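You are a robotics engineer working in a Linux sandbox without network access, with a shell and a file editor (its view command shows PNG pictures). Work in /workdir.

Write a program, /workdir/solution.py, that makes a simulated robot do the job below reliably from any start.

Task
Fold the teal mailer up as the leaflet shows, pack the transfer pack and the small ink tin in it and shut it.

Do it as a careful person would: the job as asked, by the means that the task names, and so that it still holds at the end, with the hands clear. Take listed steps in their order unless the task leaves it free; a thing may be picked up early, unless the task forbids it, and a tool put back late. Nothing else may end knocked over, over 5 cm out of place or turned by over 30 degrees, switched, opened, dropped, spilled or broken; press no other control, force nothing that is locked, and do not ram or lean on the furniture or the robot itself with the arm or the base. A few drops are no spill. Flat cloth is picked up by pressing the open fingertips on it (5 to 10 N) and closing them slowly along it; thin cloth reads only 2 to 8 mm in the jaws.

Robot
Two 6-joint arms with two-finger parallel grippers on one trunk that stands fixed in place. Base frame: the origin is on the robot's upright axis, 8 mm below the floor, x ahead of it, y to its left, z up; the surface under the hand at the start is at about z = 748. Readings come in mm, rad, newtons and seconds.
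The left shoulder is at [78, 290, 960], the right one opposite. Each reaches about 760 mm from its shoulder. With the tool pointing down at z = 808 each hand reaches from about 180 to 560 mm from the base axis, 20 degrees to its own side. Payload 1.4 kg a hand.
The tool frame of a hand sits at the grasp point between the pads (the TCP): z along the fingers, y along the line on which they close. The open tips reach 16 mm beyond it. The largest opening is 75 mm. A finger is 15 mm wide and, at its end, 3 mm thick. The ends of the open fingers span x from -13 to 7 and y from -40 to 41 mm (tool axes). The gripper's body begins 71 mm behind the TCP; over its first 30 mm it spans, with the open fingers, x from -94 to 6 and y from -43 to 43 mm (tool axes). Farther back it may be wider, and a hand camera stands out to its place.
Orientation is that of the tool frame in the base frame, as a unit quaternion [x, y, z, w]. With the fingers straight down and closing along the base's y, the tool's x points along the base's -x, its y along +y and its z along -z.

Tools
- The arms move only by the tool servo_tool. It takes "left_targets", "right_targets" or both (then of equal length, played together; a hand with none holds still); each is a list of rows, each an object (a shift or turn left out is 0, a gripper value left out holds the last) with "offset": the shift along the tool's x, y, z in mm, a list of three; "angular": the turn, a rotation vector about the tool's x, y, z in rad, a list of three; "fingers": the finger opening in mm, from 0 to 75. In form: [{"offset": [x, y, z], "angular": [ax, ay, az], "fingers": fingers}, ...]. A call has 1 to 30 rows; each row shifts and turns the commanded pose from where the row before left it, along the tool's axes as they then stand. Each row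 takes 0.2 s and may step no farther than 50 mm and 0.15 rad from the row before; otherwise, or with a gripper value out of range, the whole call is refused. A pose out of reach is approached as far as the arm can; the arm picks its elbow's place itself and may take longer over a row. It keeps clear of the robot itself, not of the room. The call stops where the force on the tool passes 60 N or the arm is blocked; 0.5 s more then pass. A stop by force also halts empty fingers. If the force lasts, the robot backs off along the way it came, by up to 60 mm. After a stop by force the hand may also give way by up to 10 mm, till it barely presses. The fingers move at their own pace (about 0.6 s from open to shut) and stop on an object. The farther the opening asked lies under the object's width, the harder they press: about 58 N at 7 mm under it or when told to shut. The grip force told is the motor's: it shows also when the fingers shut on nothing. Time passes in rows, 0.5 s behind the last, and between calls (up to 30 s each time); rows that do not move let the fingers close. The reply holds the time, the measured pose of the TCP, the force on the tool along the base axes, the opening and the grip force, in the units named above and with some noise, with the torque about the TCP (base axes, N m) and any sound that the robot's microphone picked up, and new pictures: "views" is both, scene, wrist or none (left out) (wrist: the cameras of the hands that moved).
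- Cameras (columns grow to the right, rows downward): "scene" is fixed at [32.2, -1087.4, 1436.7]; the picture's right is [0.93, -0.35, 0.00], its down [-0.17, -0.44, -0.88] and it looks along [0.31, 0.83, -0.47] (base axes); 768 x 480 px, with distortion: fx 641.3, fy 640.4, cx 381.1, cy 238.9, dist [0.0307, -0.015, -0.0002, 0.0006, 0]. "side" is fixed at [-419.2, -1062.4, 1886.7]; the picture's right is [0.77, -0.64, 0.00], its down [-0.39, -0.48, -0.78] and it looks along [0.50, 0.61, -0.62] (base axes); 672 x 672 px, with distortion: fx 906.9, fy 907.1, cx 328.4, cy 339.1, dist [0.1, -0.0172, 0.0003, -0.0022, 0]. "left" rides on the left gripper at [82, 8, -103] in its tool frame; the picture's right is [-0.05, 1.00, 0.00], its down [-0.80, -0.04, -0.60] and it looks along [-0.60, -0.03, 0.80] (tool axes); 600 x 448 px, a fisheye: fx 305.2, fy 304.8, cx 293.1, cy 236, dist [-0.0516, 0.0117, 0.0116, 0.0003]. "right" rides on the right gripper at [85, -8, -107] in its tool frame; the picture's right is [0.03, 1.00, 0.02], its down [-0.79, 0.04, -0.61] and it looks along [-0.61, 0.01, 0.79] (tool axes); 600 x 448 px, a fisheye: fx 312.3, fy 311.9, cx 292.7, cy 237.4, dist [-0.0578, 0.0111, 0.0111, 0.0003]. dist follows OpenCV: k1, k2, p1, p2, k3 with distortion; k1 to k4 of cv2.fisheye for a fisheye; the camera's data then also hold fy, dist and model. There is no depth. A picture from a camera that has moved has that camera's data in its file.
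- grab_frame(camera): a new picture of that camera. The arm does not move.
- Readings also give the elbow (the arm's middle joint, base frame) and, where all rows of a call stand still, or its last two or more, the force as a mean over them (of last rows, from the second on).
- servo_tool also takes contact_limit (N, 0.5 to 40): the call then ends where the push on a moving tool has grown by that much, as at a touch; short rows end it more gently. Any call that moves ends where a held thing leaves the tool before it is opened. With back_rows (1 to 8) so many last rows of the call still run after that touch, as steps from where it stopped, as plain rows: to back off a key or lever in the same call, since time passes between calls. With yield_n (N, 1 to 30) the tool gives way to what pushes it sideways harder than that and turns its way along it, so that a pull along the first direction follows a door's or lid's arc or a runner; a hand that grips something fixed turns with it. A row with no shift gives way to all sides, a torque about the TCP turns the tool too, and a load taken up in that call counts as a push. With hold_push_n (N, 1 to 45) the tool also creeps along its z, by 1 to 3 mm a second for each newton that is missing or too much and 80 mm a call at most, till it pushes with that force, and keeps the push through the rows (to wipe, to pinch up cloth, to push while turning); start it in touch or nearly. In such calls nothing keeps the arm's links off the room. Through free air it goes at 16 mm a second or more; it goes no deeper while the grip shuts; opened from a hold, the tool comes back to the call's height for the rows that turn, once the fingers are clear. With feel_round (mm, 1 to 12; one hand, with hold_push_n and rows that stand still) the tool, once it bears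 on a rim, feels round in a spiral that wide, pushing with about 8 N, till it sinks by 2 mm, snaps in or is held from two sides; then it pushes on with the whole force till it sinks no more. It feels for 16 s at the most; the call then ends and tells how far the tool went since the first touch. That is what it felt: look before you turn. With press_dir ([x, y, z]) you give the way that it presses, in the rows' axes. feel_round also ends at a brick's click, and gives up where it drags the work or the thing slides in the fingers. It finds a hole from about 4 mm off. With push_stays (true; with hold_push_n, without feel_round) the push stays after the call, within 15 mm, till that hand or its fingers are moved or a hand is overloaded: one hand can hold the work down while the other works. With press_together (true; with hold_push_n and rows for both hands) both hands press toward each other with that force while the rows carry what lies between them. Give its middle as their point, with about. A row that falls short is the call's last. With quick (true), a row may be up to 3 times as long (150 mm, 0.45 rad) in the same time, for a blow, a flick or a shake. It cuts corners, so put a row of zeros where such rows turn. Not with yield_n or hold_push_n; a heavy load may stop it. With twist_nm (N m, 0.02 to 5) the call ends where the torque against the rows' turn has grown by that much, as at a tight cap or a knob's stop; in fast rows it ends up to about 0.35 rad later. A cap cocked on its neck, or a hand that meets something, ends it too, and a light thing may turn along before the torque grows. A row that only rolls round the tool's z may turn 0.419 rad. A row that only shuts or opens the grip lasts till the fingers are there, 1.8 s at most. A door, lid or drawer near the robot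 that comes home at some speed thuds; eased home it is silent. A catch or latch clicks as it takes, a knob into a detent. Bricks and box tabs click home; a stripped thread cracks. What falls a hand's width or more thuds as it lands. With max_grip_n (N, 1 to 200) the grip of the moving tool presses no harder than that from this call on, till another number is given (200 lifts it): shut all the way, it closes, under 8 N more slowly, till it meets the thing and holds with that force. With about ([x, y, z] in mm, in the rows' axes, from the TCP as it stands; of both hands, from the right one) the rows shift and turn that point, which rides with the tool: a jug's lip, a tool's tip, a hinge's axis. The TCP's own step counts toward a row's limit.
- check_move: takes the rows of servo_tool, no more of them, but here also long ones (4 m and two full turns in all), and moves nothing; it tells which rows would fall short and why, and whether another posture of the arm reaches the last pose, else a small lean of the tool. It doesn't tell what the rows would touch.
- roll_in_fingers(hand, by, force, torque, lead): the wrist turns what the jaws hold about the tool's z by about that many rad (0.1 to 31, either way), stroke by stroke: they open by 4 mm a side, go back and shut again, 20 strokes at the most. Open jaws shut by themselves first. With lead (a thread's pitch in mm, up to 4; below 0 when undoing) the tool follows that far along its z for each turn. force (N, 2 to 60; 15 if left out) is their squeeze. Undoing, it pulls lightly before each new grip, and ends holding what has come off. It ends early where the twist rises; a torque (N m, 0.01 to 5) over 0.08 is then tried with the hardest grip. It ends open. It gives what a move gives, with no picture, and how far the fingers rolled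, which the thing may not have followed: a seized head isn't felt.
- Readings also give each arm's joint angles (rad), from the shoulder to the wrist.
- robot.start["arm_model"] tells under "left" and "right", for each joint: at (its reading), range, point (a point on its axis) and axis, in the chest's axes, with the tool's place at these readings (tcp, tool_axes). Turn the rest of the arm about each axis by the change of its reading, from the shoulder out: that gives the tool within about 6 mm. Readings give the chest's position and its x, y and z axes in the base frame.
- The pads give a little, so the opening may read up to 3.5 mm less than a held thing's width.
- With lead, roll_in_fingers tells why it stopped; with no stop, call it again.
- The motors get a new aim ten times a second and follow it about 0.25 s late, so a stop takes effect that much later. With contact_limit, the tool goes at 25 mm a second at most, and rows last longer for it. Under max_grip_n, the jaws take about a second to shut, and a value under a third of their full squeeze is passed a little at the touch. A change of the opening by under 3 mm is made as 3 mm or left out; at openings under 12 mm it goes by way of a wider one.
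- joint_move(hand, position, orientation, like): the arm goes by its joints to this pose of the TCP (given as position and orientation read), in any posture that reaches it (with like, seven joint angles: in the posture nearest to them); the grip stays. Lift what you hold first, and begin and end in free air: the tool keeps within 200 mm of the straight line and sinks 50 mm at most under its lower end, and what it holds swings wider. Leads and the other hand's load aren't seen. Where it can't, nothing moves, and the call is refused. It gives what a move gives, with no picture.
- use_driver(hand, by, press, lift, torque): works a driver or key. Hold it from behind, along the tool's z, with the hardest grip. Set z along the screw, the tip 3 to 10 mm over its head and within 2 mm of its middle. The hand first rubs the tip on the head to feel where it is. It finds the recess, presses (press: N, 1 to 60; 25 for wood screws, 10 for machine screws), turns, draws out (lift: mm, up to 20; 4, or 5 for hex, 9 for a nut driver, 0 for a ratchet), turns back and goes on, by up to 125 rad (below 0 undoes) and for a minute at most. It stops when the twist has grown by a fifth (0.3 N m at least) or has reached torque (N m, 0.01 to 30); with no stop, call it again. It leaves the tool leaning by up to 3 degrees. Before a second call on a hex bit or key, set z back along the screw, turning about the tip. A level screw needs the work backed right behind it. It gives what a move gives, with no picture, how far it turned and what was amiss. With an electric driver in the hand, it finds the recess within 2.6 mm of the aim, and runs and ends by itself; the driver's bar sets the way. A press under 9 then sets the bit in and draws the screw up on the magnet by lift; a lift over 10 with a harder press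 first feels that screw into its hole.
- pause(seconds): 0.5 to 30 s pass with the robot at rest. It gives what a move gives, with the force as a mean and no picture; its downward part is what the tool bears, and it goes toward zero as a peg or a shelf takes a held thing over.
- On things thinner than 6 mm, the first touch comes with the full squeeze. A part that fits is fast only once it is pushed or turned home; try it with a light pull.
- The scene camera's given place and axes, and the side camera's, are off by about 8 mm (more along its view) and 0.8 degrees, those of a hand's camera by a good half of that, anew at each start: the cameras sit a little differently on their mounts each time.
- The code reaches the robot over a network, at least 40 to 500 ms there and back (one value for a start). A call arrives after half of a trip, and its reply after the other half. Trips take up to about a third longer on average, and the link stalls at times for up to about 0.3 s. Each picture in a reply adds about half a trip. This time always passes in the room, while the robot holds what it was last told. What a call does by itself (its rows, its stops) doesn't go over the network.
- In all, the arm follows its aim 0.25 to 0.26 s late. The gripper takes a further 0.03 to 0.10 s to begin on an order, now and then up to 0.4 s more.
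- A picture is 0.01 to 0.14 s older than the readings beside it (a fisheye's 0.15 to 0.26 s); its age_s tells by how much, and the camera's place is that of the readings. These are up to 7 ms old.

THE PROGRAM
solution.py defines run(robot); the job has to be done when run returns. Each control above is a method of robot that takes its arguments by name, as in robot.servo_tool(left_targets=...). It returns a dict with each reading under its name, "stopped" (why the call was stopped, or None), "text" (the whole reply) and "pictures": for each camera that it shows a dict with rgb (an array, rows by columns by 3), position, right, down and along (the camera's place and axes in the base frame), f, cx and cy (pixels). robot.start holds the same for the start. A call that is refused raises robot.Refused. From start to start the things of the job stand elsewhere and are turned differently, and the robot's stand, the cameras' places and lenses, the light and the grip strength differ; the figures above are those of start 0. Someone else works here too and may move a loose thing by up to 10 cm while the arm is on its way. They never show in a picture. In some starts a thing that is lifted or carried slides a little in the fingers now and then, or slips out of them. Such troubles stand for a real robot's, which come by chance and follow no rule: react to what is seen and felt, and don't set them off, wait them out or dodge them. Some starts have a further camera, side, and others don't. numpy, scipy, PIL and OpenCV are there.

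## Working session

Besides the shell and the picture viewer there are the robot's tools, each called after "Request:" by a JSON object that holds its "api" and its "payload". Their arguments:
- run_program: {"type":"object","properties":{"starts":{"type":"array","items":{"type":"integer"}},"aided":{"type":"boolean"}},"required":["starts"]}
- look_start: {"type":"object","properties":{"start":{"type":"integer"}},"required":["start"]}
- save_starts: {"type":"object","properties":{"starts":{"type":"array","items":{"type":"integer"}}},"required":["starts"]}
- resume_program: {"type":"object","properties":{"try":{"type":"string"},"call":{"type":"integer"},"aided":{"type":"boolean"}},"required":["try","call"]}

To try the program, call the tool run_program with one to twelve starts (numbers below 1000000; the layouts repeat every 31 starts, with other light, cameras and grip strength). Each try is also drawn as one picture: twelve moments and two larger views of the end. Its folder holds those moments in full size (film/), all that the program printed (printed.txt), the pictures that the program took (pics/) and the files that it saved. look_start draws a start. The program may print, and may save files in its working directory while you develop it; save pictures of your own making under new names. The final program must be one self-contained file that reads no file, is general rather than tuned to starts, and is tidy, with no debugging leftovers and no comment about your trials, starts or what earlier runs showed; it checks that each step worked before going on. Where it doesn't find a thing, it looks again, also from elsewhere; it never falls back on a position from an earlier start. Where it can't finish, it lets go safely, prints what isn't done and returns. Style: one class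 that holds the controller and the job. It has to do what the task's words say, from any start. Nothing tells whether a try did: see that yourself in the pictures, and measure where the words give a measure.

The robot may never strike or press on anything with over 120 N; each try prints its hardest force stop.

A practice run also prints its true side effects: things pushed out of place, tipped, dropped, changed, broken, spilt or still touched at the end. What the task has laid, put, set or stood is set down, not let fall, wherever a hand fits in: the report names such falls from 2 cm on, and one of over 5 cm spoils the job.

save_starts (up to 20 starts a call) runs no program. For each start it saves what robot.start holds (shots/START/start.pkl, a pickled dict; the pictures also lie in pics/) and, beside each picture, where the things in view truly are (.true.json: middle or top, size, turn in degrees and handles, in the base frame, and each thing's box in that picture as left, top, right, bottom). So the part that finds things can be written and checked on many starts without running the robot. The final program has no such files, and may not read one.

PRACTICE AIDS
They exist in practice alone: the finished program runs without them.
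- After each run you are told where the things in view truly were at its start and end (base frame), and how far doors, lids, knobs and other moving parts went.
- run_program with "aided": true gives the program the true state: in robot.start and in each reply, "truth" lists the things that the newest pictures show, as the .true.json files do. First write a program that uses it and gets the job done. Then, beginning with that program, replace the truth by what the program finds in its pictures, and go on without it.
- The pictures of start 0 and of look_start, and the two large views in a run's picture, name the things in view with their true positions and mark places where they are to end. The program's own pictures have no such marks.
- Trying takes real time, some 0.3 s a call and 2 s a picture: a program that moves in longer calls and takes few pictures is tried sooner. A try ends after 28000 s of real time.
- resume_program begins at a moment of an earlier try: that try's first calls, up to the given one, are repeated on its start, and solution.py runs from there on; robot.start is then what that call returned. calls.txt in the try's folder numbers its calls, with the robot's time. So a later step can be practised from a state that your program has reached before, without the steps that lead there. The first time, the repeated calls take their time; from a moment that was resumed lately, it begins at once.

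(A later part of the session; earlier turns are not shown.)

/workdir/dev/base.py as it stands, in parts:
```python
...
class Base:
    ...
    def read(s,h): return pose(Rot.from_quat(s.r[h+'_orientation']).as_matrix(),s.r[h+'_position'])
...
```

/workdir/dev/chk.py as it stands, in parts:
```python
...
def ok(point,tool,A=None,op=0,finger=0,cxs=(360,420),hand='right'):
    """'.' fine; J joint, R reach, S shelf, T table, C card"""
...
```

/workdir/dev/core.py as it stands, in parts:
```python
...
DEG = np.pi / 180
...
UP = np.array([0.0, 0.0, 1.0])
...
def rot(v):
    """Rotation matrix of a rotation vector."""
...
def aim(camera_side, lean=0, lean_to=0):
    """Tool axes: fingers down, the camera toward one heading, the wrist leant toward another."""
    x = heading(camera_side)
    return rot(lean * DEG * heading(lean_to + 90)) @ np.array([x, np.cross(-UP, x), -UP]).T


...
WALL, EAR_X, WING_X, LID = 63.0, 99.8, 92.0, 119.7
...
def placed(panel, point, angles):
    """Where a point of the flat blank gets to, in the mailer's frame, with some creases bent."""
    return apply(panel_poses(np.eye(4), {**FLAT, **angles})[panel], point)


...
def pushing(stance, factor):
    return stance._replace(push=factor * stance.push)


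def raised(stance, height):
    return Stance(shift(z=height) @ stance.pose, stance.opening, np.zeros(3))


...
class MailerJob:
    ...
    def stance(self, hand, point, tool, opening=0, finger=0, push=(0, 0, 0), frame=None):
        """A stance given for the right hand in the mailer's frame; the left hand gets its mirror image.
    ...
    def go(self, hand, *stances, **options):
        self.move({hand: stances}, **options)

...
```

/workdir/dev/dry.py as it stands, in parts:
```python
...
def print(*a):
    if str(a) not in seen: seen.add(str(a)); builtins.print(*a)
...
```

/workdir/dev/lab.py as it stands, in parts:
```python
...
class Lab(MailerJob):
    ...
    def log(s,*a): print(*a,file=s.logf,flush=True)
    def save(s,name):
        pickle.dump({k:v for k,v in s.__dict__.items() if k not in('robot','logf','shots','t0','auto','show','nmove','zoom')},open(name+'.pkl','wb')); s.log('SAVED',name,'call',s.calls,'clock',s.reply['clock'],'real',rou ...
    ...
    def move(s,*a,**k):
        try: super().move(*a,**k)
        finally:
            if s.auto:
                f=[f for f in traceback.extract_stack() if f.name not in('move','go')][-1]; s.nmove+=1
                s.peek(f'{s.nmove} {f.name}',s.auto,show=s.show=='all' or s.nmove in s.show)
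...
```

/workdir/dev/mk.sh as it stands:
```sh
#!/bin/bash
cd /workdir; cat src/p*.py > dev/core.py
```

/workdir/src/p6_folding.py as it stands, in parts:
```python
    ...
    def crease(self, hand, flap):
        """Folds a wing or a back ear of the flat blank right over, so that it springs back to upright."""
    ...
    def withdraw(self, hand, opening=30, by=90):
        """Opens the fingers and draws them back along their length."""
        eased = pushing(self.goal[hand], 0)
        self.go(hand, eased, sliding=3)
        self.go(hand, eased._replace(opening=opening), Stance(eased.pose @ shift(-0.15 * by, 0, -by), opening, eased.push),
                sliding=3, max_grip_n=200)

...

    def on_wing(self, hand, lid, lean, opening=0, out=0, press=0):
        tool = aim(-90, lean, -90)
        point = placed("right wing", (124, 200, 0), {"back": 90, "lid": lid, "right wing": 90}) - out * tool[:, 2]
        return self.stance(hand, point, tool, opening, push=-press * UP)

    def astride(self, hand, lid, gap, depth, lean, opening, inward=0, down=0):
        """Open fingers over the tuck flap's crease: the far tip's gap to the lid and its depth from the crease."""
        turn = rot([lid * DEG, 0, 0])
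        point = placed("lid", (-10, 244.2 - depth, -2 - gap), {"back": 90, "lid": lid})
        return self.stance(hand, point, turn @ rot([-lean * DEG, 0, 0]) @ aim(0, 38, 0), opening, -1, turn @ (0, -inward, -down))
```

Request:
{"api": "resume_program", "payload": {"try": "048_start8", "call": 290, "aided": true}}

```text
start 8: the program ran to its end; ended at 531 s after 35 calls; force stops 0; side effects: none; picture: runs/054_start8/film.png
truly, at the start (base frame, mm): teal mailer middle [378.0, -43.0, 740.0], turned -82.0 degrees; transfer pack middle [332.0, 269.0, 748.0], turned -17.0 degrees; teal mailer inside top [382.0, -43.0, 742.0], turned -82.0 degrees; small ink tin middle [333.0, -390.0, 749.0], turned 147.0 degrees; teal mailer left wall top middle [356.0, 125.0, 740.0], turned to 0.0 degrees (shut 90.0, open 0.0); teal mailer left outer wall middle [361.0, 90.0, 740.0], turned to 0.0 degrees (shut 90.0, open 0.0); teal mailer left inner wall middle [352.0, 159.0, 740.0], turned to 0.0 degrees (shut 90.0, open 0.0); teal mailer left front ear middle [271.0, 71.0, 740.0], turned to -0.0 degrees (shut 90.0, open 0.0); teal mailer right front ear middle [304.0, -182.0, 740.0], turned to -0.0 degrees (shut 90.0, open 0.0); teal mailer left back ear middle [453.0, 95.0, 740.0], turned to 0.0 degrees (shut 90.0, open 0.0); teal mailer front wall middle [286.0, -56.0, 740.0], turned to 0.0 degrees (shut 90.0, open 0.0); teal mailer right outer wall middle [396.0, -177.0, 740.0], turned to 0.0 degrees (shut 90.0, open 0.0); teal mailer right wall top middle [401.0, -212.0, 740.0], turned to 0.0 degrees (shut 90.0, open 0.0); teal mailer right inner wall middle [405.0, -246.0, 740.0], turned to 0.0 degrees (shut 90.0, open 0.0); teal mailer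 back wall middle [471.0, -31.0, 740.0], turned to -0.0 degrees (shut 90.0, open 0.0); teal mailer right back ear middle [486.0, -158.0, 740.0], turned to 0.0 degrees (shut 90.0, open 0.0)
truly, at the end (base frame, mm): teal mailer middle [416.0, -5.0, 740.0], turned -94.0 degrees; transfer pack middle [326.0, 273.0, 748.0], turned -19.0 degrees; teal mailer inside top [420.0, -5.0, 742.0], turned -94.0 degrees; small ink tin middle [333.0, -390.0, 749.0], turned 147.0 degrees; teal mailer left wall top middle [423.0, 95.0, 804.0], turned to 88.1 degrees (shut 90.0, open 0.0); teal mailer right wall top middle [410.0, -105.0, 804.0], turned to 88.6 degrees (shut 90.0, open 0.0); teal mailer left lid wing middle [506.0, 81.0, 865.0], turned to 92.8 degrees (shut 90.0, open 0.0); teal mailer right lid wing middle [495.0, -100.0, 865.0], turned to 94.6 degrees (shut 90.0, open 0.0); teal mailer left outer wall middle [423.0, 99.0, 772.0], turned to 89.6 degrees (shut 90.0, open 0.0); teal mailer right outer wall middle [410.0, -108.0, 772.0], turned to 89.6 degrees (shut 90.0, open 0.0); teal mailer left inner wall middle [423.0, 92.0, 773.0], turned to 91.3 degrees (shut 90.0, open 0.0); teal mailer right inner wall middle [410.0, -101.0, 773.0], turned to 90.8 degrees (shut 90.0, open 0.0); teal mailer left back ear middle [457.0, 93.0, 771.0], turned to 89.5 degrees (shut 90.0, open 0.0); teal mailer right front ear middle [376.0, -102.0, 771.0], turned to 89.5 degrees (shut 90.0, open 0.0); teal mailer left front ear middle [389.0, 98.0, 771.0], turned to 89.5 degrees (shut 90.0, open 0.0); teal mailer right back ear middle [444.0, -107.0, 771.0], turned to 89.5 degrees (shut 90.0, open 0.0)
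truly, parts that move: teal mailer left wall top turns from 90 (shut) to 0 (open) degrees: 0 at the start, 0 to 88.1 on the way, 88.1 at the end; teal mailer left outer wall turns from 90 (shut) to 0 (open) degrees: 0 at the start, 0 to 90.4 on the way, 89.6 at the end; teal mailer left inner wall turns from 90 (shut) to 0 (open) degrees: 0 at the start, 0 to 110.8 on the way, 91.3 at the end; teal mailer left front ear turns from 90 (shut) to 0 (open) degrees: -0 at the start, -0 to 90.5 on the way, 89.5 at the end; teal mailer right front ear turns from 90 (shut) to 0 (open) degrees: -0 at the start, -0 to 89.6 on the way, 89.5 at the end; teal mailer left back ear turns from 90 (shut) to 0 (open) degrees: 0 at the start, 0 to 90.4 on the way, 89.5 at the end; teal mailer front wall turns from 90 (shut) to 0 (open) degrees: 0 at the start, 0 to 87.9 on the way, 87.4 at the end; teal mailer right outer wall turns from 90 (shut) to 0 (open) degrees: 0 at the start, 0 to 89.8 on the way, 89.6 at the end
```

```bash
cd /workdir && ./L
```

```text
/workdir/runs/054_start8
1 roll_side | B=83 F=88 lid=-40 Lbe=88 Lfe=85 Lo=25 Lt=33 Rbe=90 Ro=90 Rt=73 Ri=106 Rw=95 | box[0 0 0] l[253 11 37] e[3 0 -1] f[-1 0 2] w50 r[59 2 2] e[1 -3 -1] f[1 -4 25]
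2 braced | Lbe=90 Lfe=90 Lo=90 Lt=67 Li=8 Lw=93 | box[0 0 0] l[86 -5 61] e[-1 0 -1] f[6 -2 4] w50 r[56 0 2] e[-2 -5 -1] f[3 -4 24]
3 braced | Lt=83 Li=82 | box[0 0 0] l[96 2 26] e[0 -7 1] f[2 -5 8] w20 g4 r[59 2 2] e[1 -3 -1] f[3 -4 23]
4 braced | Lt=69 Li=111 | box[1 0 0] l[101 2 26] e[1 -7 1] f[0 -1 7] w8 g58 r[59 2 1] e[1 -3 -2] f[-1 -4 25]
5 roll_side | | box[1 0 0] l[101 -3 18] e[1 -13 -4] f[1 -9 27] w8 g58 r[59 2 1] e[1 -3 -2] f[-1 -4 24]
 KEY heard click, click
6 roll_side | B=85 Lt=80 Li=101 | box[1 0 0] l[101 -2 17] e[1 -13 -5] f[1 -6 26] w9 g13 r[59 2 1] e[1 -3 -2] f[1 -4 25]
7 withdraw | | box[1 0 0] l[102 3 25] e[2 -7 3] f[-1 -4 5] w9 g13 r[59 2 1] e[1 -3 -2] f[0 -4 26]
8 withdraw | Rfe=90 Rt=75 | box[1 0 0] l[100 -19 107] e[0 0 -1] f[0 0 -2] w30 r[59 2 1] e[1 -3 -2] f[1 -4 25]
9 let_go | Ri=104 | box[1 0 0] l[100 -19 107] e[0 0 -1] f[0 1 -1] w30 r[59 5 77] e[1 0 -1] f[1 0 -2]
10 run | | box[1 0 0] l[100 -19 107] e[0 0 -1] f[0 0 -2] w30 r[130 0 108] e[0 0 -2] f[0 0 0]
11 press_side | | box[1 0 0] l[100 -6 74] e[0 2 0] f[0 0 2] w45 r[130 0 108] e[0 0 -2] f[0 -3 0]
12 press_side | Lt=88 Li=91 | box[1 1 0] l[102 -7 101] e[2 1 0] f[0 0 -2] w45 r[130 0 108] e[0 0 -2] f[1 -2 0]
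13 run | | box[1 1 0] l[160 3 128] e[0 3 -2] f[0 1 -1] w60 r[130 0 108] e[0 0 -2] f[1 -3 0]
14 press_side | | box[1 1 0] l[160 3 128] e[0 3 -2] f[-1 3 -1] w60 r[98 -8 75] e[-2 0 1] f[-2 1 1] w44
 KEY heard click, click
15 press_side | Rt=89 Ri=91 | box[1 0 0] l[160 3 128] e[0 3 -2] f[0 3 0] w60 r[101 -8 99] e[1 0 -2] f[-1 -1 0] w44
16 run | | box[1 0 0] l[160 3 128] e[0 3 -2] f[-1 2 0] w60 r[161 0 129] e[1 0 -1] f[-1 2 0] w60
open | | box[1 0 0] l[160 3 128] e[0 3 -2] f[-1 2 0] w60 r[161 0 129] e[1 0 -1] f[-1 2 0] w60
SAVED o call 325 clock 530.0 real 62
```

View /workdir/v/m.png

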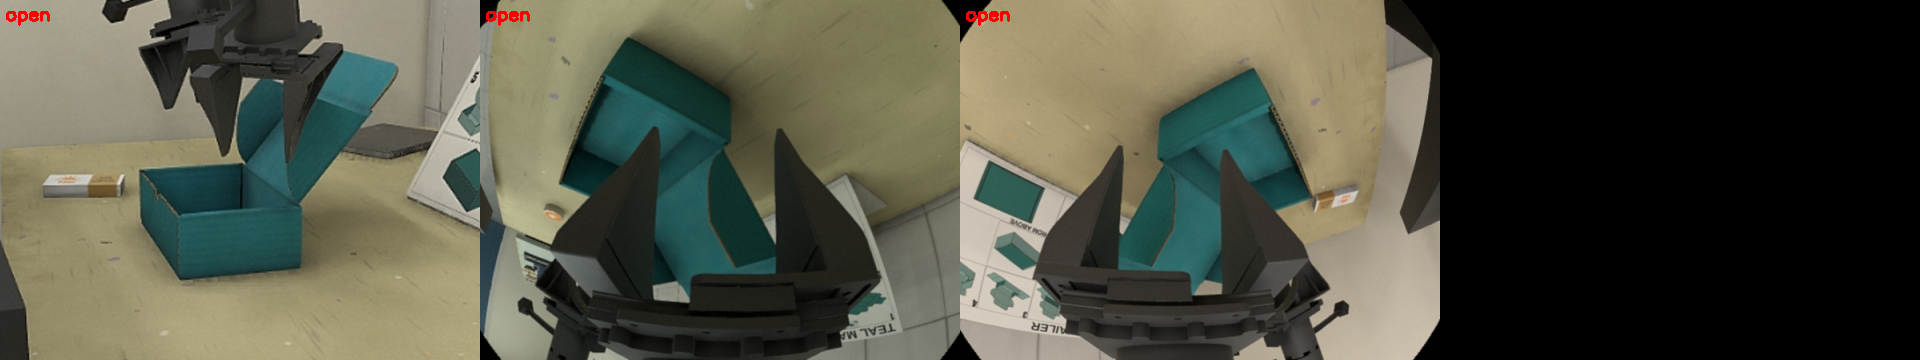

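```bash
cd /workdir; python3 -c "
import cv2; im=cv2.imread('v/leaf.png'); print(im.shape)"
```

```text
(1023, 1940, 3)
```

View /workdir/v/leaf.png

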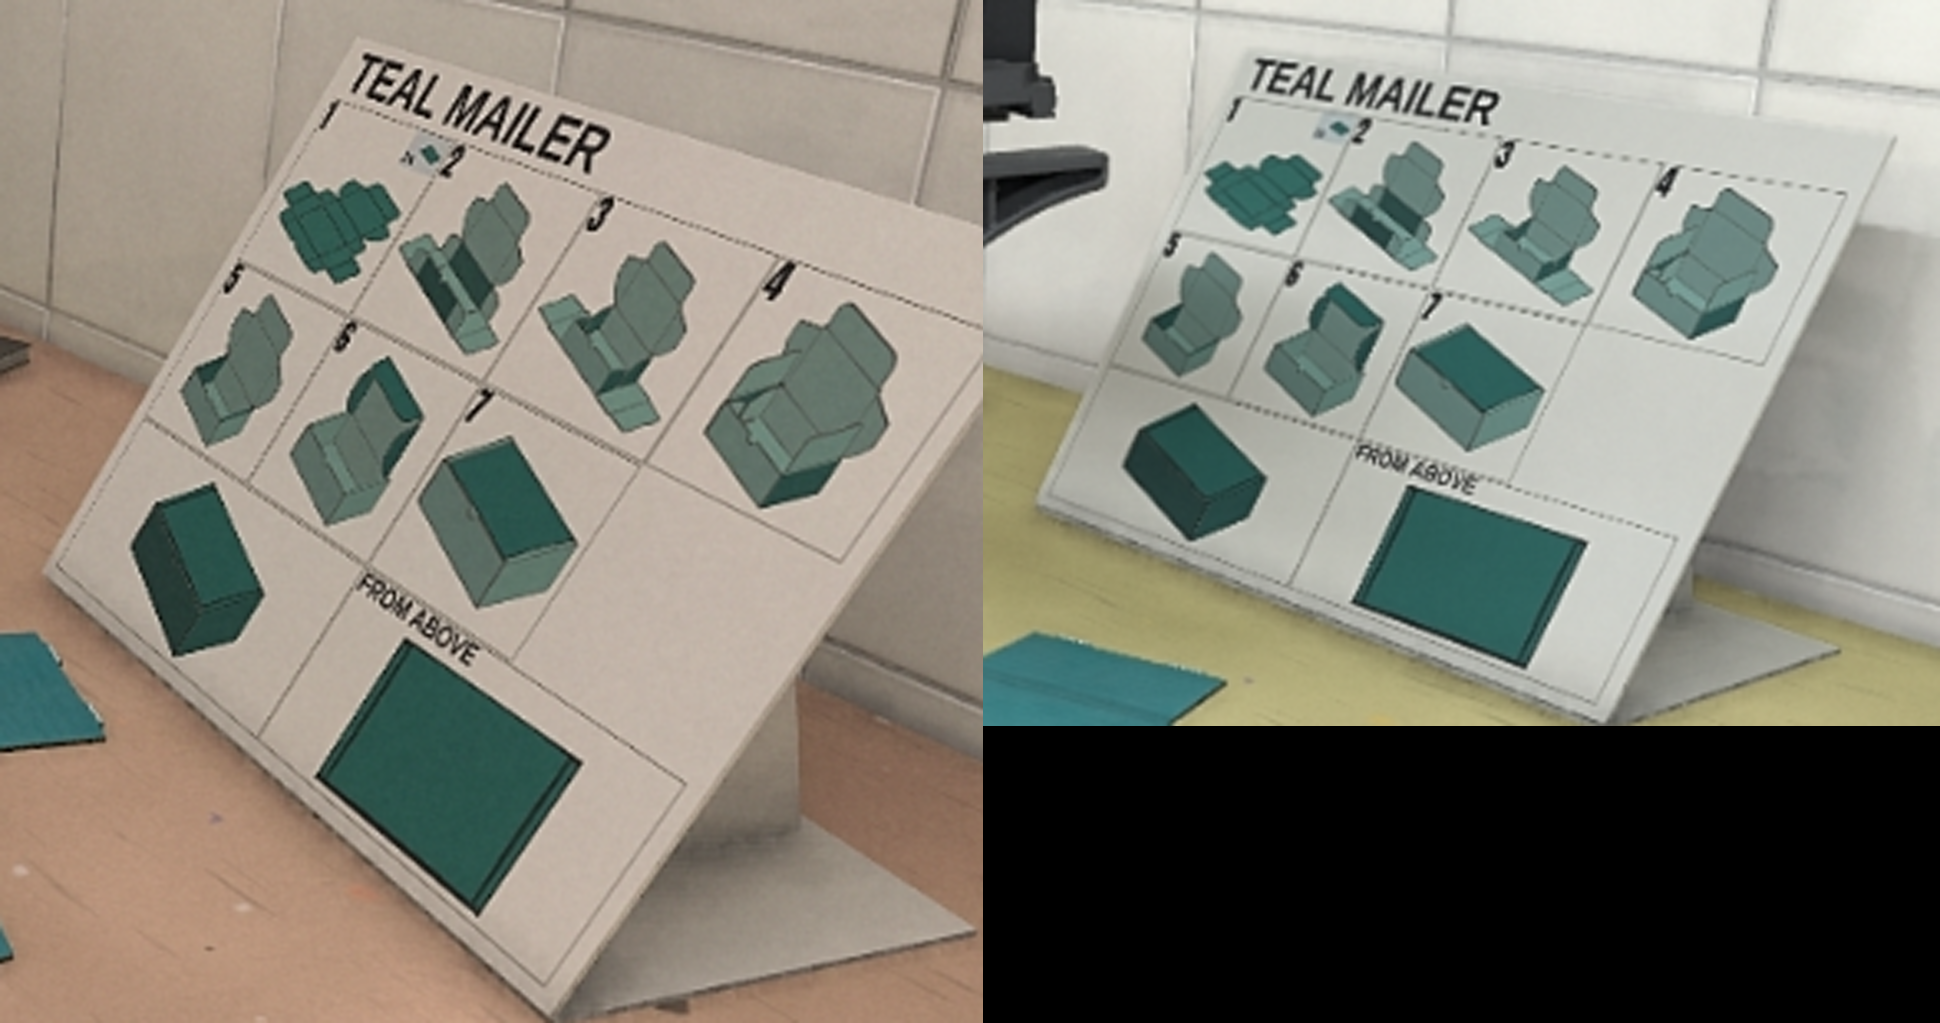

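```bash
cd /workdir && python3 - <<'E'
p='src/p6_folding.py'; s=open(p).read()
a=s.index("    def on_wing")
s=s[:a]+'''    def on_wing(self, hand, lid, lean, opening=0, out=0, press=0):
        tool = aim(-90, lean, -90)
        point = placed("right wing", (126, 200, 0), {"back": 90, "lid": lid, "right wing": 90}) - out * tool[:, 2]
        return self.stance(hand, point, tool, opening, push=-press * UP)

    def on_tuck(self, hand, lid, tuck, opening=0, out=0):
        point = placed("tuck", (25, 281 + out, 0), {"back": 90, "lid": lid, "tuck": tuck})
        return self.stance(hand, point, rot([(lid + tuck) * DEG, 0, 0]) @ aim(0, 32, 0), opening)

    def astride(self, hand, lid, gap, depth, opening, down=0):
        """Open fingers over the tuck flap's crease: the far tip's gap to the lid and its depth from the crease."""
        point = placed("lid", (25, 244.2 - depth, -2 - gap), {"back": 90, "lid": lid})
        return self.stance(hand, point, rot([(lid - 27) * DEG, 0, 0]) @ aim(0, 25, 0), opening, -1, -down * UP)
'''
open(p,'w').write(s)
E
cat > solution.py <<'E'
import sys; sys.path.insert(0,'/workdir/dev')
from lab import *
def run(robot):
    s=Lab(robot,'054*/o'); S=s.stance; R,L='right','left'
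    s.angles['back']=90; l0=s.angles['lid']; s.log(l0)
    W=lambda l,*a,**k:s.on_wing(R,l,8+l-l0,*a,**k); T=lambda *a:s.on_tuck(L,*a); A=lambda *a:s.astride(L,*a)
    s.auto=('scene',); s.show='all'
    s.go(R,W(l0,50,60),*[W(l0,o) for o in(50,8,0,0,0)])
    s.go(R,*[W(a,press=4) for a in np.linspace(l0,12,5)]); s.angles['lid']=12
    s.go(L,raised(s.goal[L],150),T(12,0,50,50)); s.go(L,*[T(12,0,o) for o in(50,8,0,0,0)]); s.save('p')
    for seg in([(12,20),(8,45),(0,70)],[(-10,95),(-25,125),(-25,125)],[(-10,95),(0,65)]):
        s.angles.update(lid=seg[-1][0],tuck=seg[-1][1]); s.move({R:[W(l,press=4) for l,t in seg],L:[T(l,t) for l,t in seg]})
    s.go(L,T(0,65,30),T(0,65,30,45)); s.save('t')
E
python3 dev/dry.py
```

```text
UNREACH right [ 99.4  66.6 194.3] [0.42, 0.79, 0.82, 1.4, 1.62, 0.39]
RuntimeError("the right hand can't reach [ 466. -108.  938.]") [('run', 8), ('go', 580), ('mv', 57), ('move', 563), ('p2', 46), ('plan', 534)]
```

```bash
cd /workdir && sed -i 's/8+l-l0/15+l-l0/' solution.py && python3 dev/dry.py; cd dev; python3 -c "
from chk import *
print(s.chain['right']['range'].round(2).tolist())"
```

```text
:12 arms 18 left rail wrist
UNREACH left [-25.   55.6 177.9] [0.75, 0.66, 2.5, -1.59, 1.69, -1.57]
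RuntimeError("the left hand can't reach [463.  17. 922.]") [('run', 12), ('mv', 57), ('move', 563), ('p2', 46), ('plan', 534)]
[[-2.58, 3.02], [-1.54, 2.06], [0.03, 3.05], [-1.54, 1.54], [0.03, 3.11], [-2.06, 2.06]]
```

```bash
cd /workdir && sed -i 's/\[(-10,95),(-25,125),(-25,125)\],\[(-10,95),(0,65)\]/[(-15,92),(-38,122),(-38,122)],[(-20,95),(0,62)]/; s/T(0,65/T(0,62/g' solution.py && python3 dev/dry.py
```

```text
:12 arms 18 left rail wrist
:12 card -21 left rail tuck
:13 arms 18 left rail wrist
dry ok
```

Request:
{"api": "resume_program", "payload": {"try": "054_start8", "call": 325, "aided": true}}

```text
start 8: the program ran to its end; ended at 554 s after 16 calls; force stops 0; side effects: order box right dust is still touched; picture: runs/055_start8/film.png
truly, at the start (base frame, mm): teal mailer middle [378.0, -43.0, 740.0], turned -82.0 degrees; transfer pack middle [332.0, 269.0, 748.0], turned -17.0 degrees; teal mailer inside top [382.0, -43.0, 742.0], turned -82.0 degrees; small ink tin middle [333.0, -390.0, 749.0], turned 147.0 degrees; teal mailer left wall top middle [356.0, 125.0, 740.0], turned to 0.0 degrees (shut 90.0, open 0.0); teal mailer left outer wall middle [361.0, 90.0, 740.0], turned to 0.0 degrees (shut 90.0, open 0.0); teal mailer left inner wall middle [352.0, 159.0, 740.0], turned to 0.0 degrees (shut 90.0, open 0.0); teal mailer left front ear middle [271.0, 71.0, 740.0], turned to -0.0 degrees (shut 90.0, open 0.0); teal mailer right front ear middle [304.0, -182.0, 740.0], turned to -0.0 degrees (shut 90.0, open 0.0); teal mailer left back ear middle [453.0, 95.0, 740.0], turned to 0.0 degrees (shut 90.0, open 0.0); teal mailer front wall middle [286.0, -56.0, 740.0], turned to 0.0 degrees (shut 90.0, open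 0.0); teal mailer right outer wall middle [396.0, -177.0, 740.0], turned to 0.0 degrees (shut 90.0, open 0.0); teal mailer right wall top middle [401.0, -212.0, 740.0], turned to 0.0 degrees (shut 90.0, open 0.0); teal mailer right inner wall middle [405.0, -246.0, 740.0], turned to 0.0 degrees (shut 90.0, open 0.0); teal mailer back wall middle [471.0, -31.0, 740.0], turned to -0.0 degrees (shut 90.0, open 0.0); teal mailer right back ear middle [486.0, -158.0, 740.0], turned to 0.0 degrees (shut 90.0, open 0.0)
truly, at the end (base frame, mm): teal mailer middle [415.0, -10.0, 742.0], turned -93.0 degrees; transfer pack middle [326.0, 273.0, 748.0], turned -19.0 degrees; teal mailer inside top [419.0, -10.0, 743.0], turned -93.0 degrees; small ink tin middle [333.0, -390.0, 749.0], turned 147.0 degrees; teal mailer right lid wing middle [449.0, -103.0, 865.0], turned to 92.4 degrees (shut 90.0, open 0.0); teal mailer tuck flap middle [464.0, -12.0, 948.0], turned to 29.5 degrees (shut 90.0, open 0.0); teal mailer right wall top middle [411.0, -110.0, 805.0], turned to 88.6 degrees (shut 90.0, open 0.0); teal mailer lid middle [477.0, -13.0, 863.0], turned to 0.3 degrees (shut 90.0, open 0.0); teal mailer right inner wall middle [411.0, -106.0, 774.0], turned to 90.8 degrees (shut 90.0, open 0.0); teal mailer right outer wall middle [410.0, -113.0, 774.0], turned to 89.6 degrees (shut 90.0, open 0.0); teal mailer right back ear middle [444.0, -112.0, 771.0], turned to 89.6 degrees (shut 90.0, open 0.0); teal mailer right front ear middle [376.0, -108.0, 773.0], turned to 89.5 degrees (shut 90.0, open 0.0); teal mailer left lid wing middle [458.0, 79.0, 865.0], turned to 92.8 degrees (shut 90.0, open 0.0); teal mailer back wall middle [476.0, -13.0, 772.0], turned to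 90.7 degrees (shut 90.0, open 0.0); teal mailer front wall middle [354.0, -7.0, 775.0], turned to 89.4 degrees (shut 90.0, open 0.0); teal mailer left wall top middle [421.0, 90.0, 805.0], turned to 88.0 degrees (shut 90.0, open 0.0)
truly, parts that move: teal mailer left wall top turns from 90 (shut) to 0 (open) degrees: 0 at the start, 0 to 88.1 on the way, 88 at the end; teal mailer left outer wall turns from 90 (shut) to 0 (open) degrees: 0 at the start, 0 to 90.4 on the way, 89.6 at the end; teal mailer left inner wall turns from 90 (shut) to 0 (open) degrees: 0 at the start, 0 to 110.8 on the way, 91.3 at the end; teal mailer left front ear turns from 90 (shut) to 0 (open) degrees: -0 at the start, -0 to 90.5 on the way, 89.5 at the end; teal mailer right front ear turns from 90 (shut) to 0 (open) degrees: -0 at the start, -0 to 89.5 on the way, 89.5 at the end; teal mailer left back ear turns from 90 (shut) to 0 (open) degrees: 0 at the start, 0 to 90.4 on the way, 89.6 at the end; teal mailer front wall turns from 90 (shut) to 0 (open) degrees: 0 at the start, 0 to 89.4 on the way, 89.4 at the end; teal mailer right outer wall turns from 90 (shut) to 0 (open) degrees: 0 at the start, 0 to 89.8 on the way, 89.6 at the end
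```

```bash
cd /workdir && ./L
```

```text
/workdir/runs/055_start8
-39.6
1 run | lid=-40 Lbe=90 Lfe=90 Lo=90 Lt=88 Li=91 Lw=93 Rbe=90 Rt=89 Ri=91 Rw=90 | box[0 1 1] l[161 3 129] e[0 3 -1] f[-1 2 0] w60 r[93 84 139] e[1 0 -4] f[1 -3 0] w2 g60
2 run | lid=10 Ro=90 | box[0 2 1] yaw-1 l[161 3 129] e[0 3 -1] f[0 3 1] w60 r[92 12 126] e[0 0 -4] f[0 0 4] w2 g61
3 run | B=91 F=89 | box[0 2 1] yaw-1 l[27 21 266] e[2 2 1] f[0 2 0] w51 r[92 12 125] e[0 0 -4] f[0 0 4] w2 g60
4 run | | box[0 1 1] yaw-1 l[25 30 214] e[0 1 -2] f[-1 0 1] w2 g60 r[92 12 125] e[0 0 -4] f[0 -1 3] w2 g60
SAVED p call 333 clock 544.6 real 25
5 run | lid=3 tuck=54 | box[-1 2 5] yaw-1 tilt3 l[26 32 205] e[1 5 10] f[2 2 10] w8 g61 r[91 28 135] e[-1 0 -4] f[4 -5 0] w2 g60
6 run | lid=-36 | box[3 8 4] yaw5 tilt2 l[36 117 203] e[11 19 42] f[1 6 10] w23 g60 r[85 88 147] e[-7 7 4] f[4 -9 0] w2 g60
7 run | lid=9 tuck=57 Rw=87 | box[3 2 11] yaw-4 tilt10 l[21 30 211] e[-4 1 11] f[1 -2 1] w3 g59 r[98 30 134] e[6 3 -5] f[-1 3 0] w2 g60
8 run | lid=0 tuck=30 Rw=92 | box[5 -1 2] yaw1 tilt1 l[26 -7 222] e[1 4 1] f[-3 3 0] w30 r[94 28 134] e[2 1 -5] f[-1 2 2] w2 g60
SAVED t call 341 clock 553.9 real 48
```

View /workdir/v/m.png

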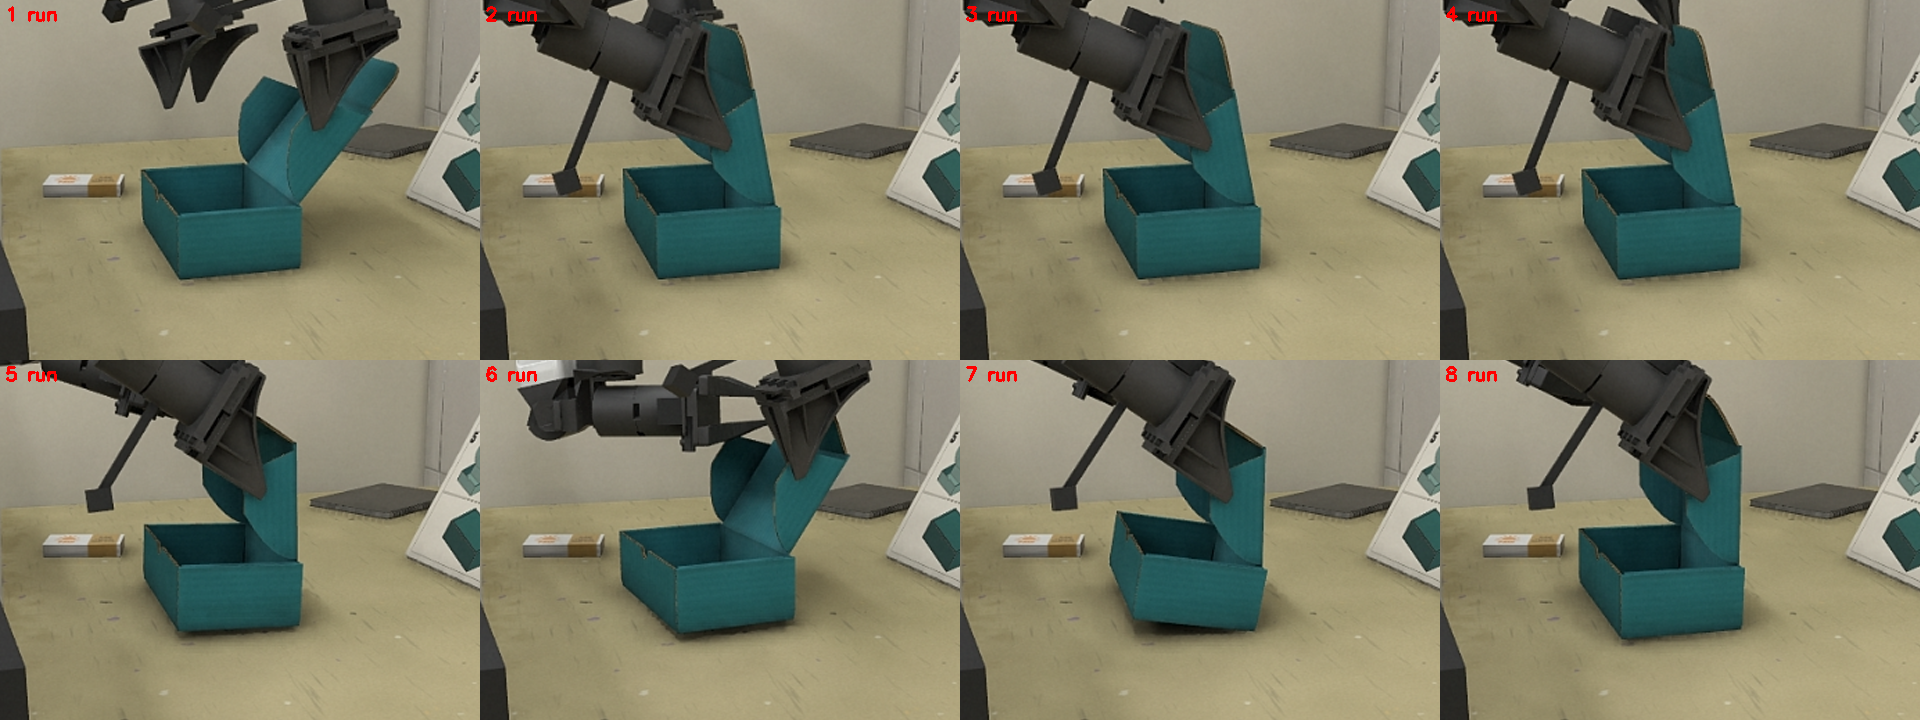

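```bash
cd /workdir && sed -i 's/(25, 281 + out, 0)/(25, 262 + out, 0)/' src/p6_folding.py && cat > solution.py <<'E'
import sys; sys.path.insert(0,'/workdir/dev')
from lab import *
def run(robot):
    s=Lab(robot,'054*/o'); S=s.stance; R,L='right','left'
    s.angles['back']=90; l0=s.angles['lid']
    W=lambda l,*a,**k:s.on_wing(R,l,15+l-l0,*a,**k); T=lambda *a:s.on_tuck(L,*a); A=lambda *a:s.astride(L,*a)
    s.go(R,W(l0,50,60),*[W(l0,o) for o in(50,8,0,0,0)])
    s.go(R,*[W(a,press=4) for a in np.linspace(l0,3,5)]); s.angles['lid']=0
    s.go(L,raised(s.goal[L],150),T(0,0,50,65)); s.go(L,*[T(0,0,o) for o in(50,8,0,0,0)])
    s.auto=('scene',L); s.show='all'
    for seg in([(0,20),(0,45),(-4,70),(-10,95),(-10,95)],[(-4,70),(0,50)]):
        s.angles.update(lid=seg[-1][0],tuck=seg[-1][1]); s.move({R:[W(l,press=4) for l,t in seg],L:[T(l,t) for l,t in seg]})
    s.go(L,T(0,50,30),T(0,50,30,60)); s.save('t')
    s.angles['lid']=15; s.move({L:[raised(s.goal[L],30),A(15,10,-45,48)],R:[W(8,press=4),W(17,press=4)]})
    s.go(L,A(15,10,-15,48,1),A(15,8,8,46,4),step=10); s.angles['tuck']=80
    s.go(L,A(15,3,25,44,8),step=10); s.angles['tuck']=120
    s.go(L,A(15,0,34,33,7),A(15,0,34,33,3),step=10,sliding=2); s.save('v')
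E
python3 dev/dry.py
```

```text
UNREACH left [-100.6   27.3  273.6] [0.44, 0.61, 0.79, 1.51, 1.27, -0.77]
RuntimeError("the left hand can't reach [ 439.   94. 1018.]") [('run', 9), ('go', 580), ('mv', 57), ('move', 563), ('p2', 46), ('plan', 534)]
```

```bash
cd /workdir && sed -i 's/raised(s.goal\[L\],150)/S(L,(150,20,250),aim(0,32,0),50)/' solution.py && python3 dev/dry.py
```

```text
UNREACH left [-56.3  51.1 261.7] [0.44, 0.75, 0.64, 1.52, 1.06, -1.13]
RuntimeError("the left hand can't reach [ 460.   48. 1006.]") [('run', 9), ('go', 580), ('mv', 57), ('move', 563), ('p2', 46), ('plan', 534)]
```

```bash
cd /workdir && sed -i "s/linspace(l0,3,5)\]); s.angles\['lid'\]=0/linspace(l0,16,5)]); s.angles['lid']=14/; s/T(0,0,/T(14,0,/g; s/\[(0,20),(0,45),(-4,70),(-10,95),(-10,95)\],\[(-4,70),(0,50)\]/[(12,20),(6,45),(0,70),(-10,95),(-10,95)],[(0,70),(10,50)]/; s/T(0,50,/T(10,50,/g" solution.py && python3 dev/dry.py
```

```text
:12 arms 16 right wrist rail
:12 card -6 right rail tuck
:13 arms 22 left rail wrist
UNREACH left [-25.    6.9 230.3] [0.56, 0.96, 0.55, 1.78, 1.09, -1.02]
RuntimeError("the left hand can't reach [414.  20. 974.]") [('run', 14), ('mv', 57), ('move', 563), ('p2', 46), ('plan', 534)]
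```

```bash
cd /workdir && sed -i 's/rot(\[(lid - 27) \* DEG, 0, 0\]) @ aim(0, 25, 0)/rot([(lid - 27) * DEG, 0, 0]) @ aim(0, 32, 0)/' src/p6_folding.py && cat > solution.py <<'E'
import sys; sys.path.insert(0,'/workdir/dev')
from lab import *
def run(robot):
    s=Lab(robot,'054*/o'); S=s.stance; R,L='right','left'
    s.angles['back']=90; l0=s.angles['lid']
    W=lambda l,*a,**k:s.on_wing(R,l,15+l-l0,*a,**k); T=lambda *a:s.on_tuck(L,*a); A=lambda *a:s.astride(L,*a)
    s.go(R,W(l0,50,60),*[W(l0,o) for o in(50,8,0,0,0)])
    s.go(R,*[W(a,press=4) for a in np.linspace(l0,28,6)],W(16,press=2)); s.angles['lid']=14
    s.go(L,S(L,(150,20,250),aim(0,32,0),50),T(14,0,50,65)); s.go(L,*[T(14,0,o) for o in(50,8,0,0,0)])
    s.withdraw(R,20,50)
    H=S(R,(101,-25,WALL+4),rot([0,30*DEG,0])@aim(-90,15,-90),push=-UP)
    s.go(R,S(R,(135,-30,130),rot([0,30*DEG,0])@aim(-90,15,-90)),raised(H,10)); s.go(R,pushing(H,0),pushing(H,16),step=12); s.save('p')
    s.auto=('scene',L); s.show='all'
    for seg in([(12,20),(6,45),(0,70),(-15,100),(-15,100)],[(0,70),(20,54),(34,52),(25,52)]):
        s.angles.update(lid=seg[-1][0],tuck=seg[-1][1]); s.move({L:[T(l,t) for l,t in seg]})
    s.go(L,T(25,52,30),T(25,52,30,60)); s.save('t')
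    if hasattr(s,'dry'):
        l=25; s.angles['lid']=l; s.go(L,raised(s.goal[L],30),A(l,10,-40,48))
        s.go(L,A(l,10,-15,48,1),A(l,8,8,46,4),step=10); s.angles['tuck']=80
        s.go(L,A(l,0,34,33,7),A(l,0,34,33,3),step=10,sliding=2)
        for l in(40,55,73): s.angles.update(lid=l,tuck=125); s.go(L,A(l,0,34,33,4))
E
python3 dev/dry.py
```

```text
UNREACH left [-25.  -14.4 169.2] [0.91, 0.48, 2.71, -1.5, 1.85, -1.46]
RuntimeError("the left hand can't reach [393.  21. 913.]") [('run', 15), ('mv', 57), ('move', 563), ('p2', 46), ('plan', 534)]
```

```bash
cd /workdir/dev && cat > r5.py <<'E'
from chk import *
CX=(365,390,415)
for side in(20,32,45):
    print('side',side)
    print(' V  ',[(l,ok(placed('lid',(25,244.2+25,-12),{'back':90,'lid':l}),rot([(l-27)*DEG,0,0])@aim(0,side,0),None,48,-1,CX)) for l in(0,8,16,25,50,73)])
    print(' V15',[(l,ok(placed('lid',(25,244.2+25,-12),{'back':90,'lid':l}),rot([(l-10)*DEG,0,0])@aim(0,side,0),None,48,-1,CX)) for l in(0,8,16)])
    print(' Vend',[(l,ok(placed('lid',(25,244.2-34,-2),{'back':90,'lid':l}),rot([(l-27)*DEG,0,0])@aim(0,side,0),None,34,-1,CX)) for l in(0,8,16,73)])
    print(' T  ',[((l,t),ok(placed('tuck',(25,262,0),{'back':90,'lid':l,'tuck':t}),rot([(l+t)*DEG,0,0])@aim(0,side,0),None,0,0,CX)) for l,t in((-25,105),(-15,100),(-15,90),(25,50),(34,52),(45,30))])
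    print(' Tin',[(l,ok(placed('tuck',(25,320,0),{'back':90,'lid':l}),rot([(l)*DEG,0,0])@aim(0,side,0),None,0,0,CX)) for l in(-15,-8,0,8)])
E
python3 r5.py
```

```text
side 20
 V   [(0, 'RRR'), (8, 'RRR'), (16, '.J4R'), (25, '...'), (50, '...'), (73, '...')]
 V15 [(0, 'J4RR'), (8, '..J4'), (16, '...')]
 Vend [(0, 'RRR'), (8, 'J4RR'), (16, '..J4'), (73, '...')]
 T   [((-25, 105), '...'), ((-15, 100), '...'), ((-15, 90), '...'), ((25, 50), '...'), ((34, 52), 'J4J4J4'), ((45, 30), '...')]
 Tin [(-15, 'RRR'), (-8, 'RRR'), (0, 'J4RR'), (8, '...')]
side 32
 V   [(0, 'RRR'), (8, 'J4RR'), (16, '...'), (25, '...'), (50, '...'), (73, '...')]
 V15 [(0, '..R'), (8, '...'), (16, '...')]
 Vend [(0, 'J4RR'), (8, '..R'), (16, '...'), (73, '...')]
 T   [((-25, 105), '...'), ((-15, 100), 'J4..'), ((-15, 90), '...'), ((25, 50), 'R..'), ((34, 52), 'RJ4J4'), ((45, 30), 'RR.')]
 Tin [(-15, 'RRR'), (-8, 'RRR'), (0, '..R'), (8, '...')]
side 45
 V   [(0, 'J4RR'), (8, '..J4'), (16, '...'), (25, '...'), (50, '...'), (73, 'RRR')]
 V15 [(0, '...'), (8, '...'), (16, '...')]
 Vend [(0, '..R'), (8, '...'), (16, '...'), (73, 'R..')]
 T   [((-25, 105), '...'), ((-15, 100), 'J4J4.'), ((-15, 90), '...'), ((25, 50), 'RR.'), ((34, 52), 'RRR'), ((45, 30), 'RRR')]
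 Tin [(-15, 'RRR'), (-8, '.RR'), (0, '...'), (8, '...')]
```

```bash
cd /workdir && python3 - <<'E'
p='src/p6_folding.py'; s=open(p).read()
s=s.replace("rot([(lid + tuck) * DEG, 0, 0]) @ aim(0, 32, 0)","rot([(lid + tuck) * DEG, 0, 0]) @ aim(0, 22, 0)")
s=s.replace("rot([(lid - 27) * DEG, 0, 0]) @ aim(0, 32, 0)","rot([(lid - np.interp(depth, (-30, 15), (8, 27))) * DEG, 0, 0]) @ aim(0, 36, 0)")
open(p,'w').write(s)
E
sed -i 's/(20,54),(34,52),(25,52)/(18,54),(28,50),(15,50)/; s/T(25,52,/T(15,50,/g; s/l=25; /l=12; /' solution.py; python3 dev/dry.py
```

```text
:15 card -1 left rail tuck
dry ok
```

Request:
{"api": "resume_program", "payload": {"try": "054_start8", "call": 325, "aided": true}}

```text
start 8: the program ran to its end; ended at 561 s after 17 calls; force stops 0; side effects: order box right roll is still touched; picture: runs/056_start8/film.png
truly, at the start (base frame, mm): teal mailer middle [378.0, -43.0, 740.0], turned -82.0 degrees; transfer pack middle [332.0, 269.0, 748.0], turned -17.0 degrees; teal mailer inside top [382.0, -43.0, 742.0], turned -82.0 degrees; small ink tin middle [333.0, -390.0, 749.0], turned 147.0 degrees; teal mailer left wall top middle [356.0, 125.0, 740.0], turned to 0.0 degrees (shut 90.0, open 0.0); teal mailer left outer wall middle [361.0, 90.0, 740.0], turned to 0.0 degrees (shut 90.0, open 0.0); teal mailer left inner wall middle [352.0, 159.0, 740.0], turned to 0.0 degrees (shut 90.0, open 0.0); teal mailer left front ear middle [271.0, 71.0, 740.0], turned to -0.0 degrees (shut 90.0, open 0.0); teal mailer right front ear middle [304.0, -182.0, 740.0], turned to -0.0 degrees (shut 90.0, open 0.0); teal mailer left back ear middle [453.0, 95.0, 740.0], turned to 0.0 degrees (shut 90.0, open 0.0); teal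 mailer front wall middle [286.0, -56.0, 740.0], turned to 0.0 degrees (shut 90.0, open 0.0); teal mailer right outer wall middle [396.0, -177.0, 740.0], turned to 0.0 degrees (shut 90.0, open 0.0); teal mailer right wall top middle [401.0, -212.0, 740.0], turned to 0.0 degrees (shut 90.0, open 0.0); teal mailer right inner wall middle [405.0, -246.0, 740.0], turned to 0.0 degrees (shut 90.0, open 0.0); teal mailer back wall middle [471.0, -31.0, 740.0], turned to -0.0 degrees (shut 90.0, open 0.0); teal mailer right back ear middle [486.0, -158.0, 740.0], turned to 0.0 degrees (shut 90.0, open 0.0)
truly, at the end (base frame, mm): teal mailer middle [416.0, -6.0, 740.0], turned -95.0 degrees; transfer pack middle [326.0, 273.0, 748.0], turned -19.0 degrees; teal mailer inside top [420.0, -6.0, 742.0], turned -95.0 degrees; small ink tin middle [333.0, -390.0, 749.0], turned 147.0 degrees; teal mailer right wall top middle [408.0, -105.0, 804.0], turned to 88.6 degrees (shut 90.0, open 0.0); teal mailer right outer wall middle [407.0, -109.0, 772.0], turned to 90.4 degrees (shut 90.0, open 0.0); teal mailer right inner wall middle [408.0, -102.0, 773.0], turned to 90.8 degrees (shut 90.0, open 0.0); teal mailer right lid wing middle [439.0, -101.0, 861.0], turned to 88.7 degrees (shut 90.0, open 0.0); teal mailer tuck flap middle [440.0, -8.0, 938.0], turned to 49.3 degrees (shut 90.0, open 0.0); teal mailer front wall middle [355.0, -1.0, 772.0], turned to 89.4 degrees (shut 90.0, open 0.0); teal mailer left lid wing middle [455.0, 82.0, 861.0], turned to 92.8 degrees (shut 90.0, open 0.0); teal mailer lid middle [470.0, -11.0, 863.0], turned to 6.1 degrees (shut 90.0, open 0.0); teal mailer back wall middle [477.0, -12.0, 772.0], turned to 90.6 degrees (shut 90.0, open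 0.0); teal mailer left wall top middle [425.0, 94.0, 804.0], turned to 88.0 degrees (shut 90.0, open 0.0); teal mailer left front ear middle [391.0, 97.0, 771.0], turned to 89.5 degrees (shut 90.0, open 0.0); teal mailer left inner wall middle [425.0, 90.0, 773.0], turned to 91.3 degrees (shut 90.0, open 0.0)
truly, parts that move: teal mailer left wall top turns from 90 (shut) to 0 (open) degrees: 0 at the start, 0 to 88.1 on the way, 88 at the end; teal mailer left outer wall turns from 90 (shut) to 0 (open) degrees: 0 at the start, 0 to 89.6 on the way, 89.6 at the end; teal mailer left inner wall turns from 90 (shut) to 0 (open) degrees: 0 at the start, 0 to 91.3 on the way, 91.3 at the end; teal mailer left front ear turns from 90 (shut) to 0 (open) degrees: -0 at the start, -0 to 89.5 on the way, 89.5 at the end; teal mailer right front ear turns from 90 (shut) to 0 (open) degrees: -0 at the start, -0 to 90 on the way, 90 at the end; teal mailer left back ear turns from 90 (shut) to 0 (open) degrees: 0 at the start, 0 to 89.5 on the way, 89.5 at the end; teal mailer front wall turns from 90 (shut) to 0 (open) degrees: 0 at the start, 0 to 89.4 on the way, 89.4 at the end; teal mailer right outer wall turns from 90 (shut) to 0 (open) degrees: 0 at the start, 0 to 90.4 on the way, 90.4 at the end
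```

```bash
cd /workdir && ./L
```

```text
/workdir/runs/056_start8
SAVED p call 333 clock 551.9 real 39
1 run | B=89 F=89 lid=-11 tuck=97 Lbe=90 Lt=88 Lw=93 Rbe=90 Rfe=90 Ro=90 Rt=89 Ri=91 Rw=89 | box[2 1 0] yaw-2 l[23 74 181] e[-2 -1 0] f[1 -3 3] w2 g60 r[102 -26 63] e[1 -1 -4] f[1 -1 16]
2 run | lid=15 tuck=50 Li=91 | box[1 0 1] yaw-1 l[25 15 186] e[0 1 0] f[0 0 0] w2 g60 r[102 -26 63] e[1 -1 -4] f[3 -1 17]
3 run | lid=6 Lfe=90 | box[1 0 0] yaw-1 l[24 -39 212] e[-1 1 0] f[-1 2 -2] w30 r[102 -26 63] e[1 -1 -4] f[3 -1 19]
SAVED t call 342 clock 560.4 real 58
```

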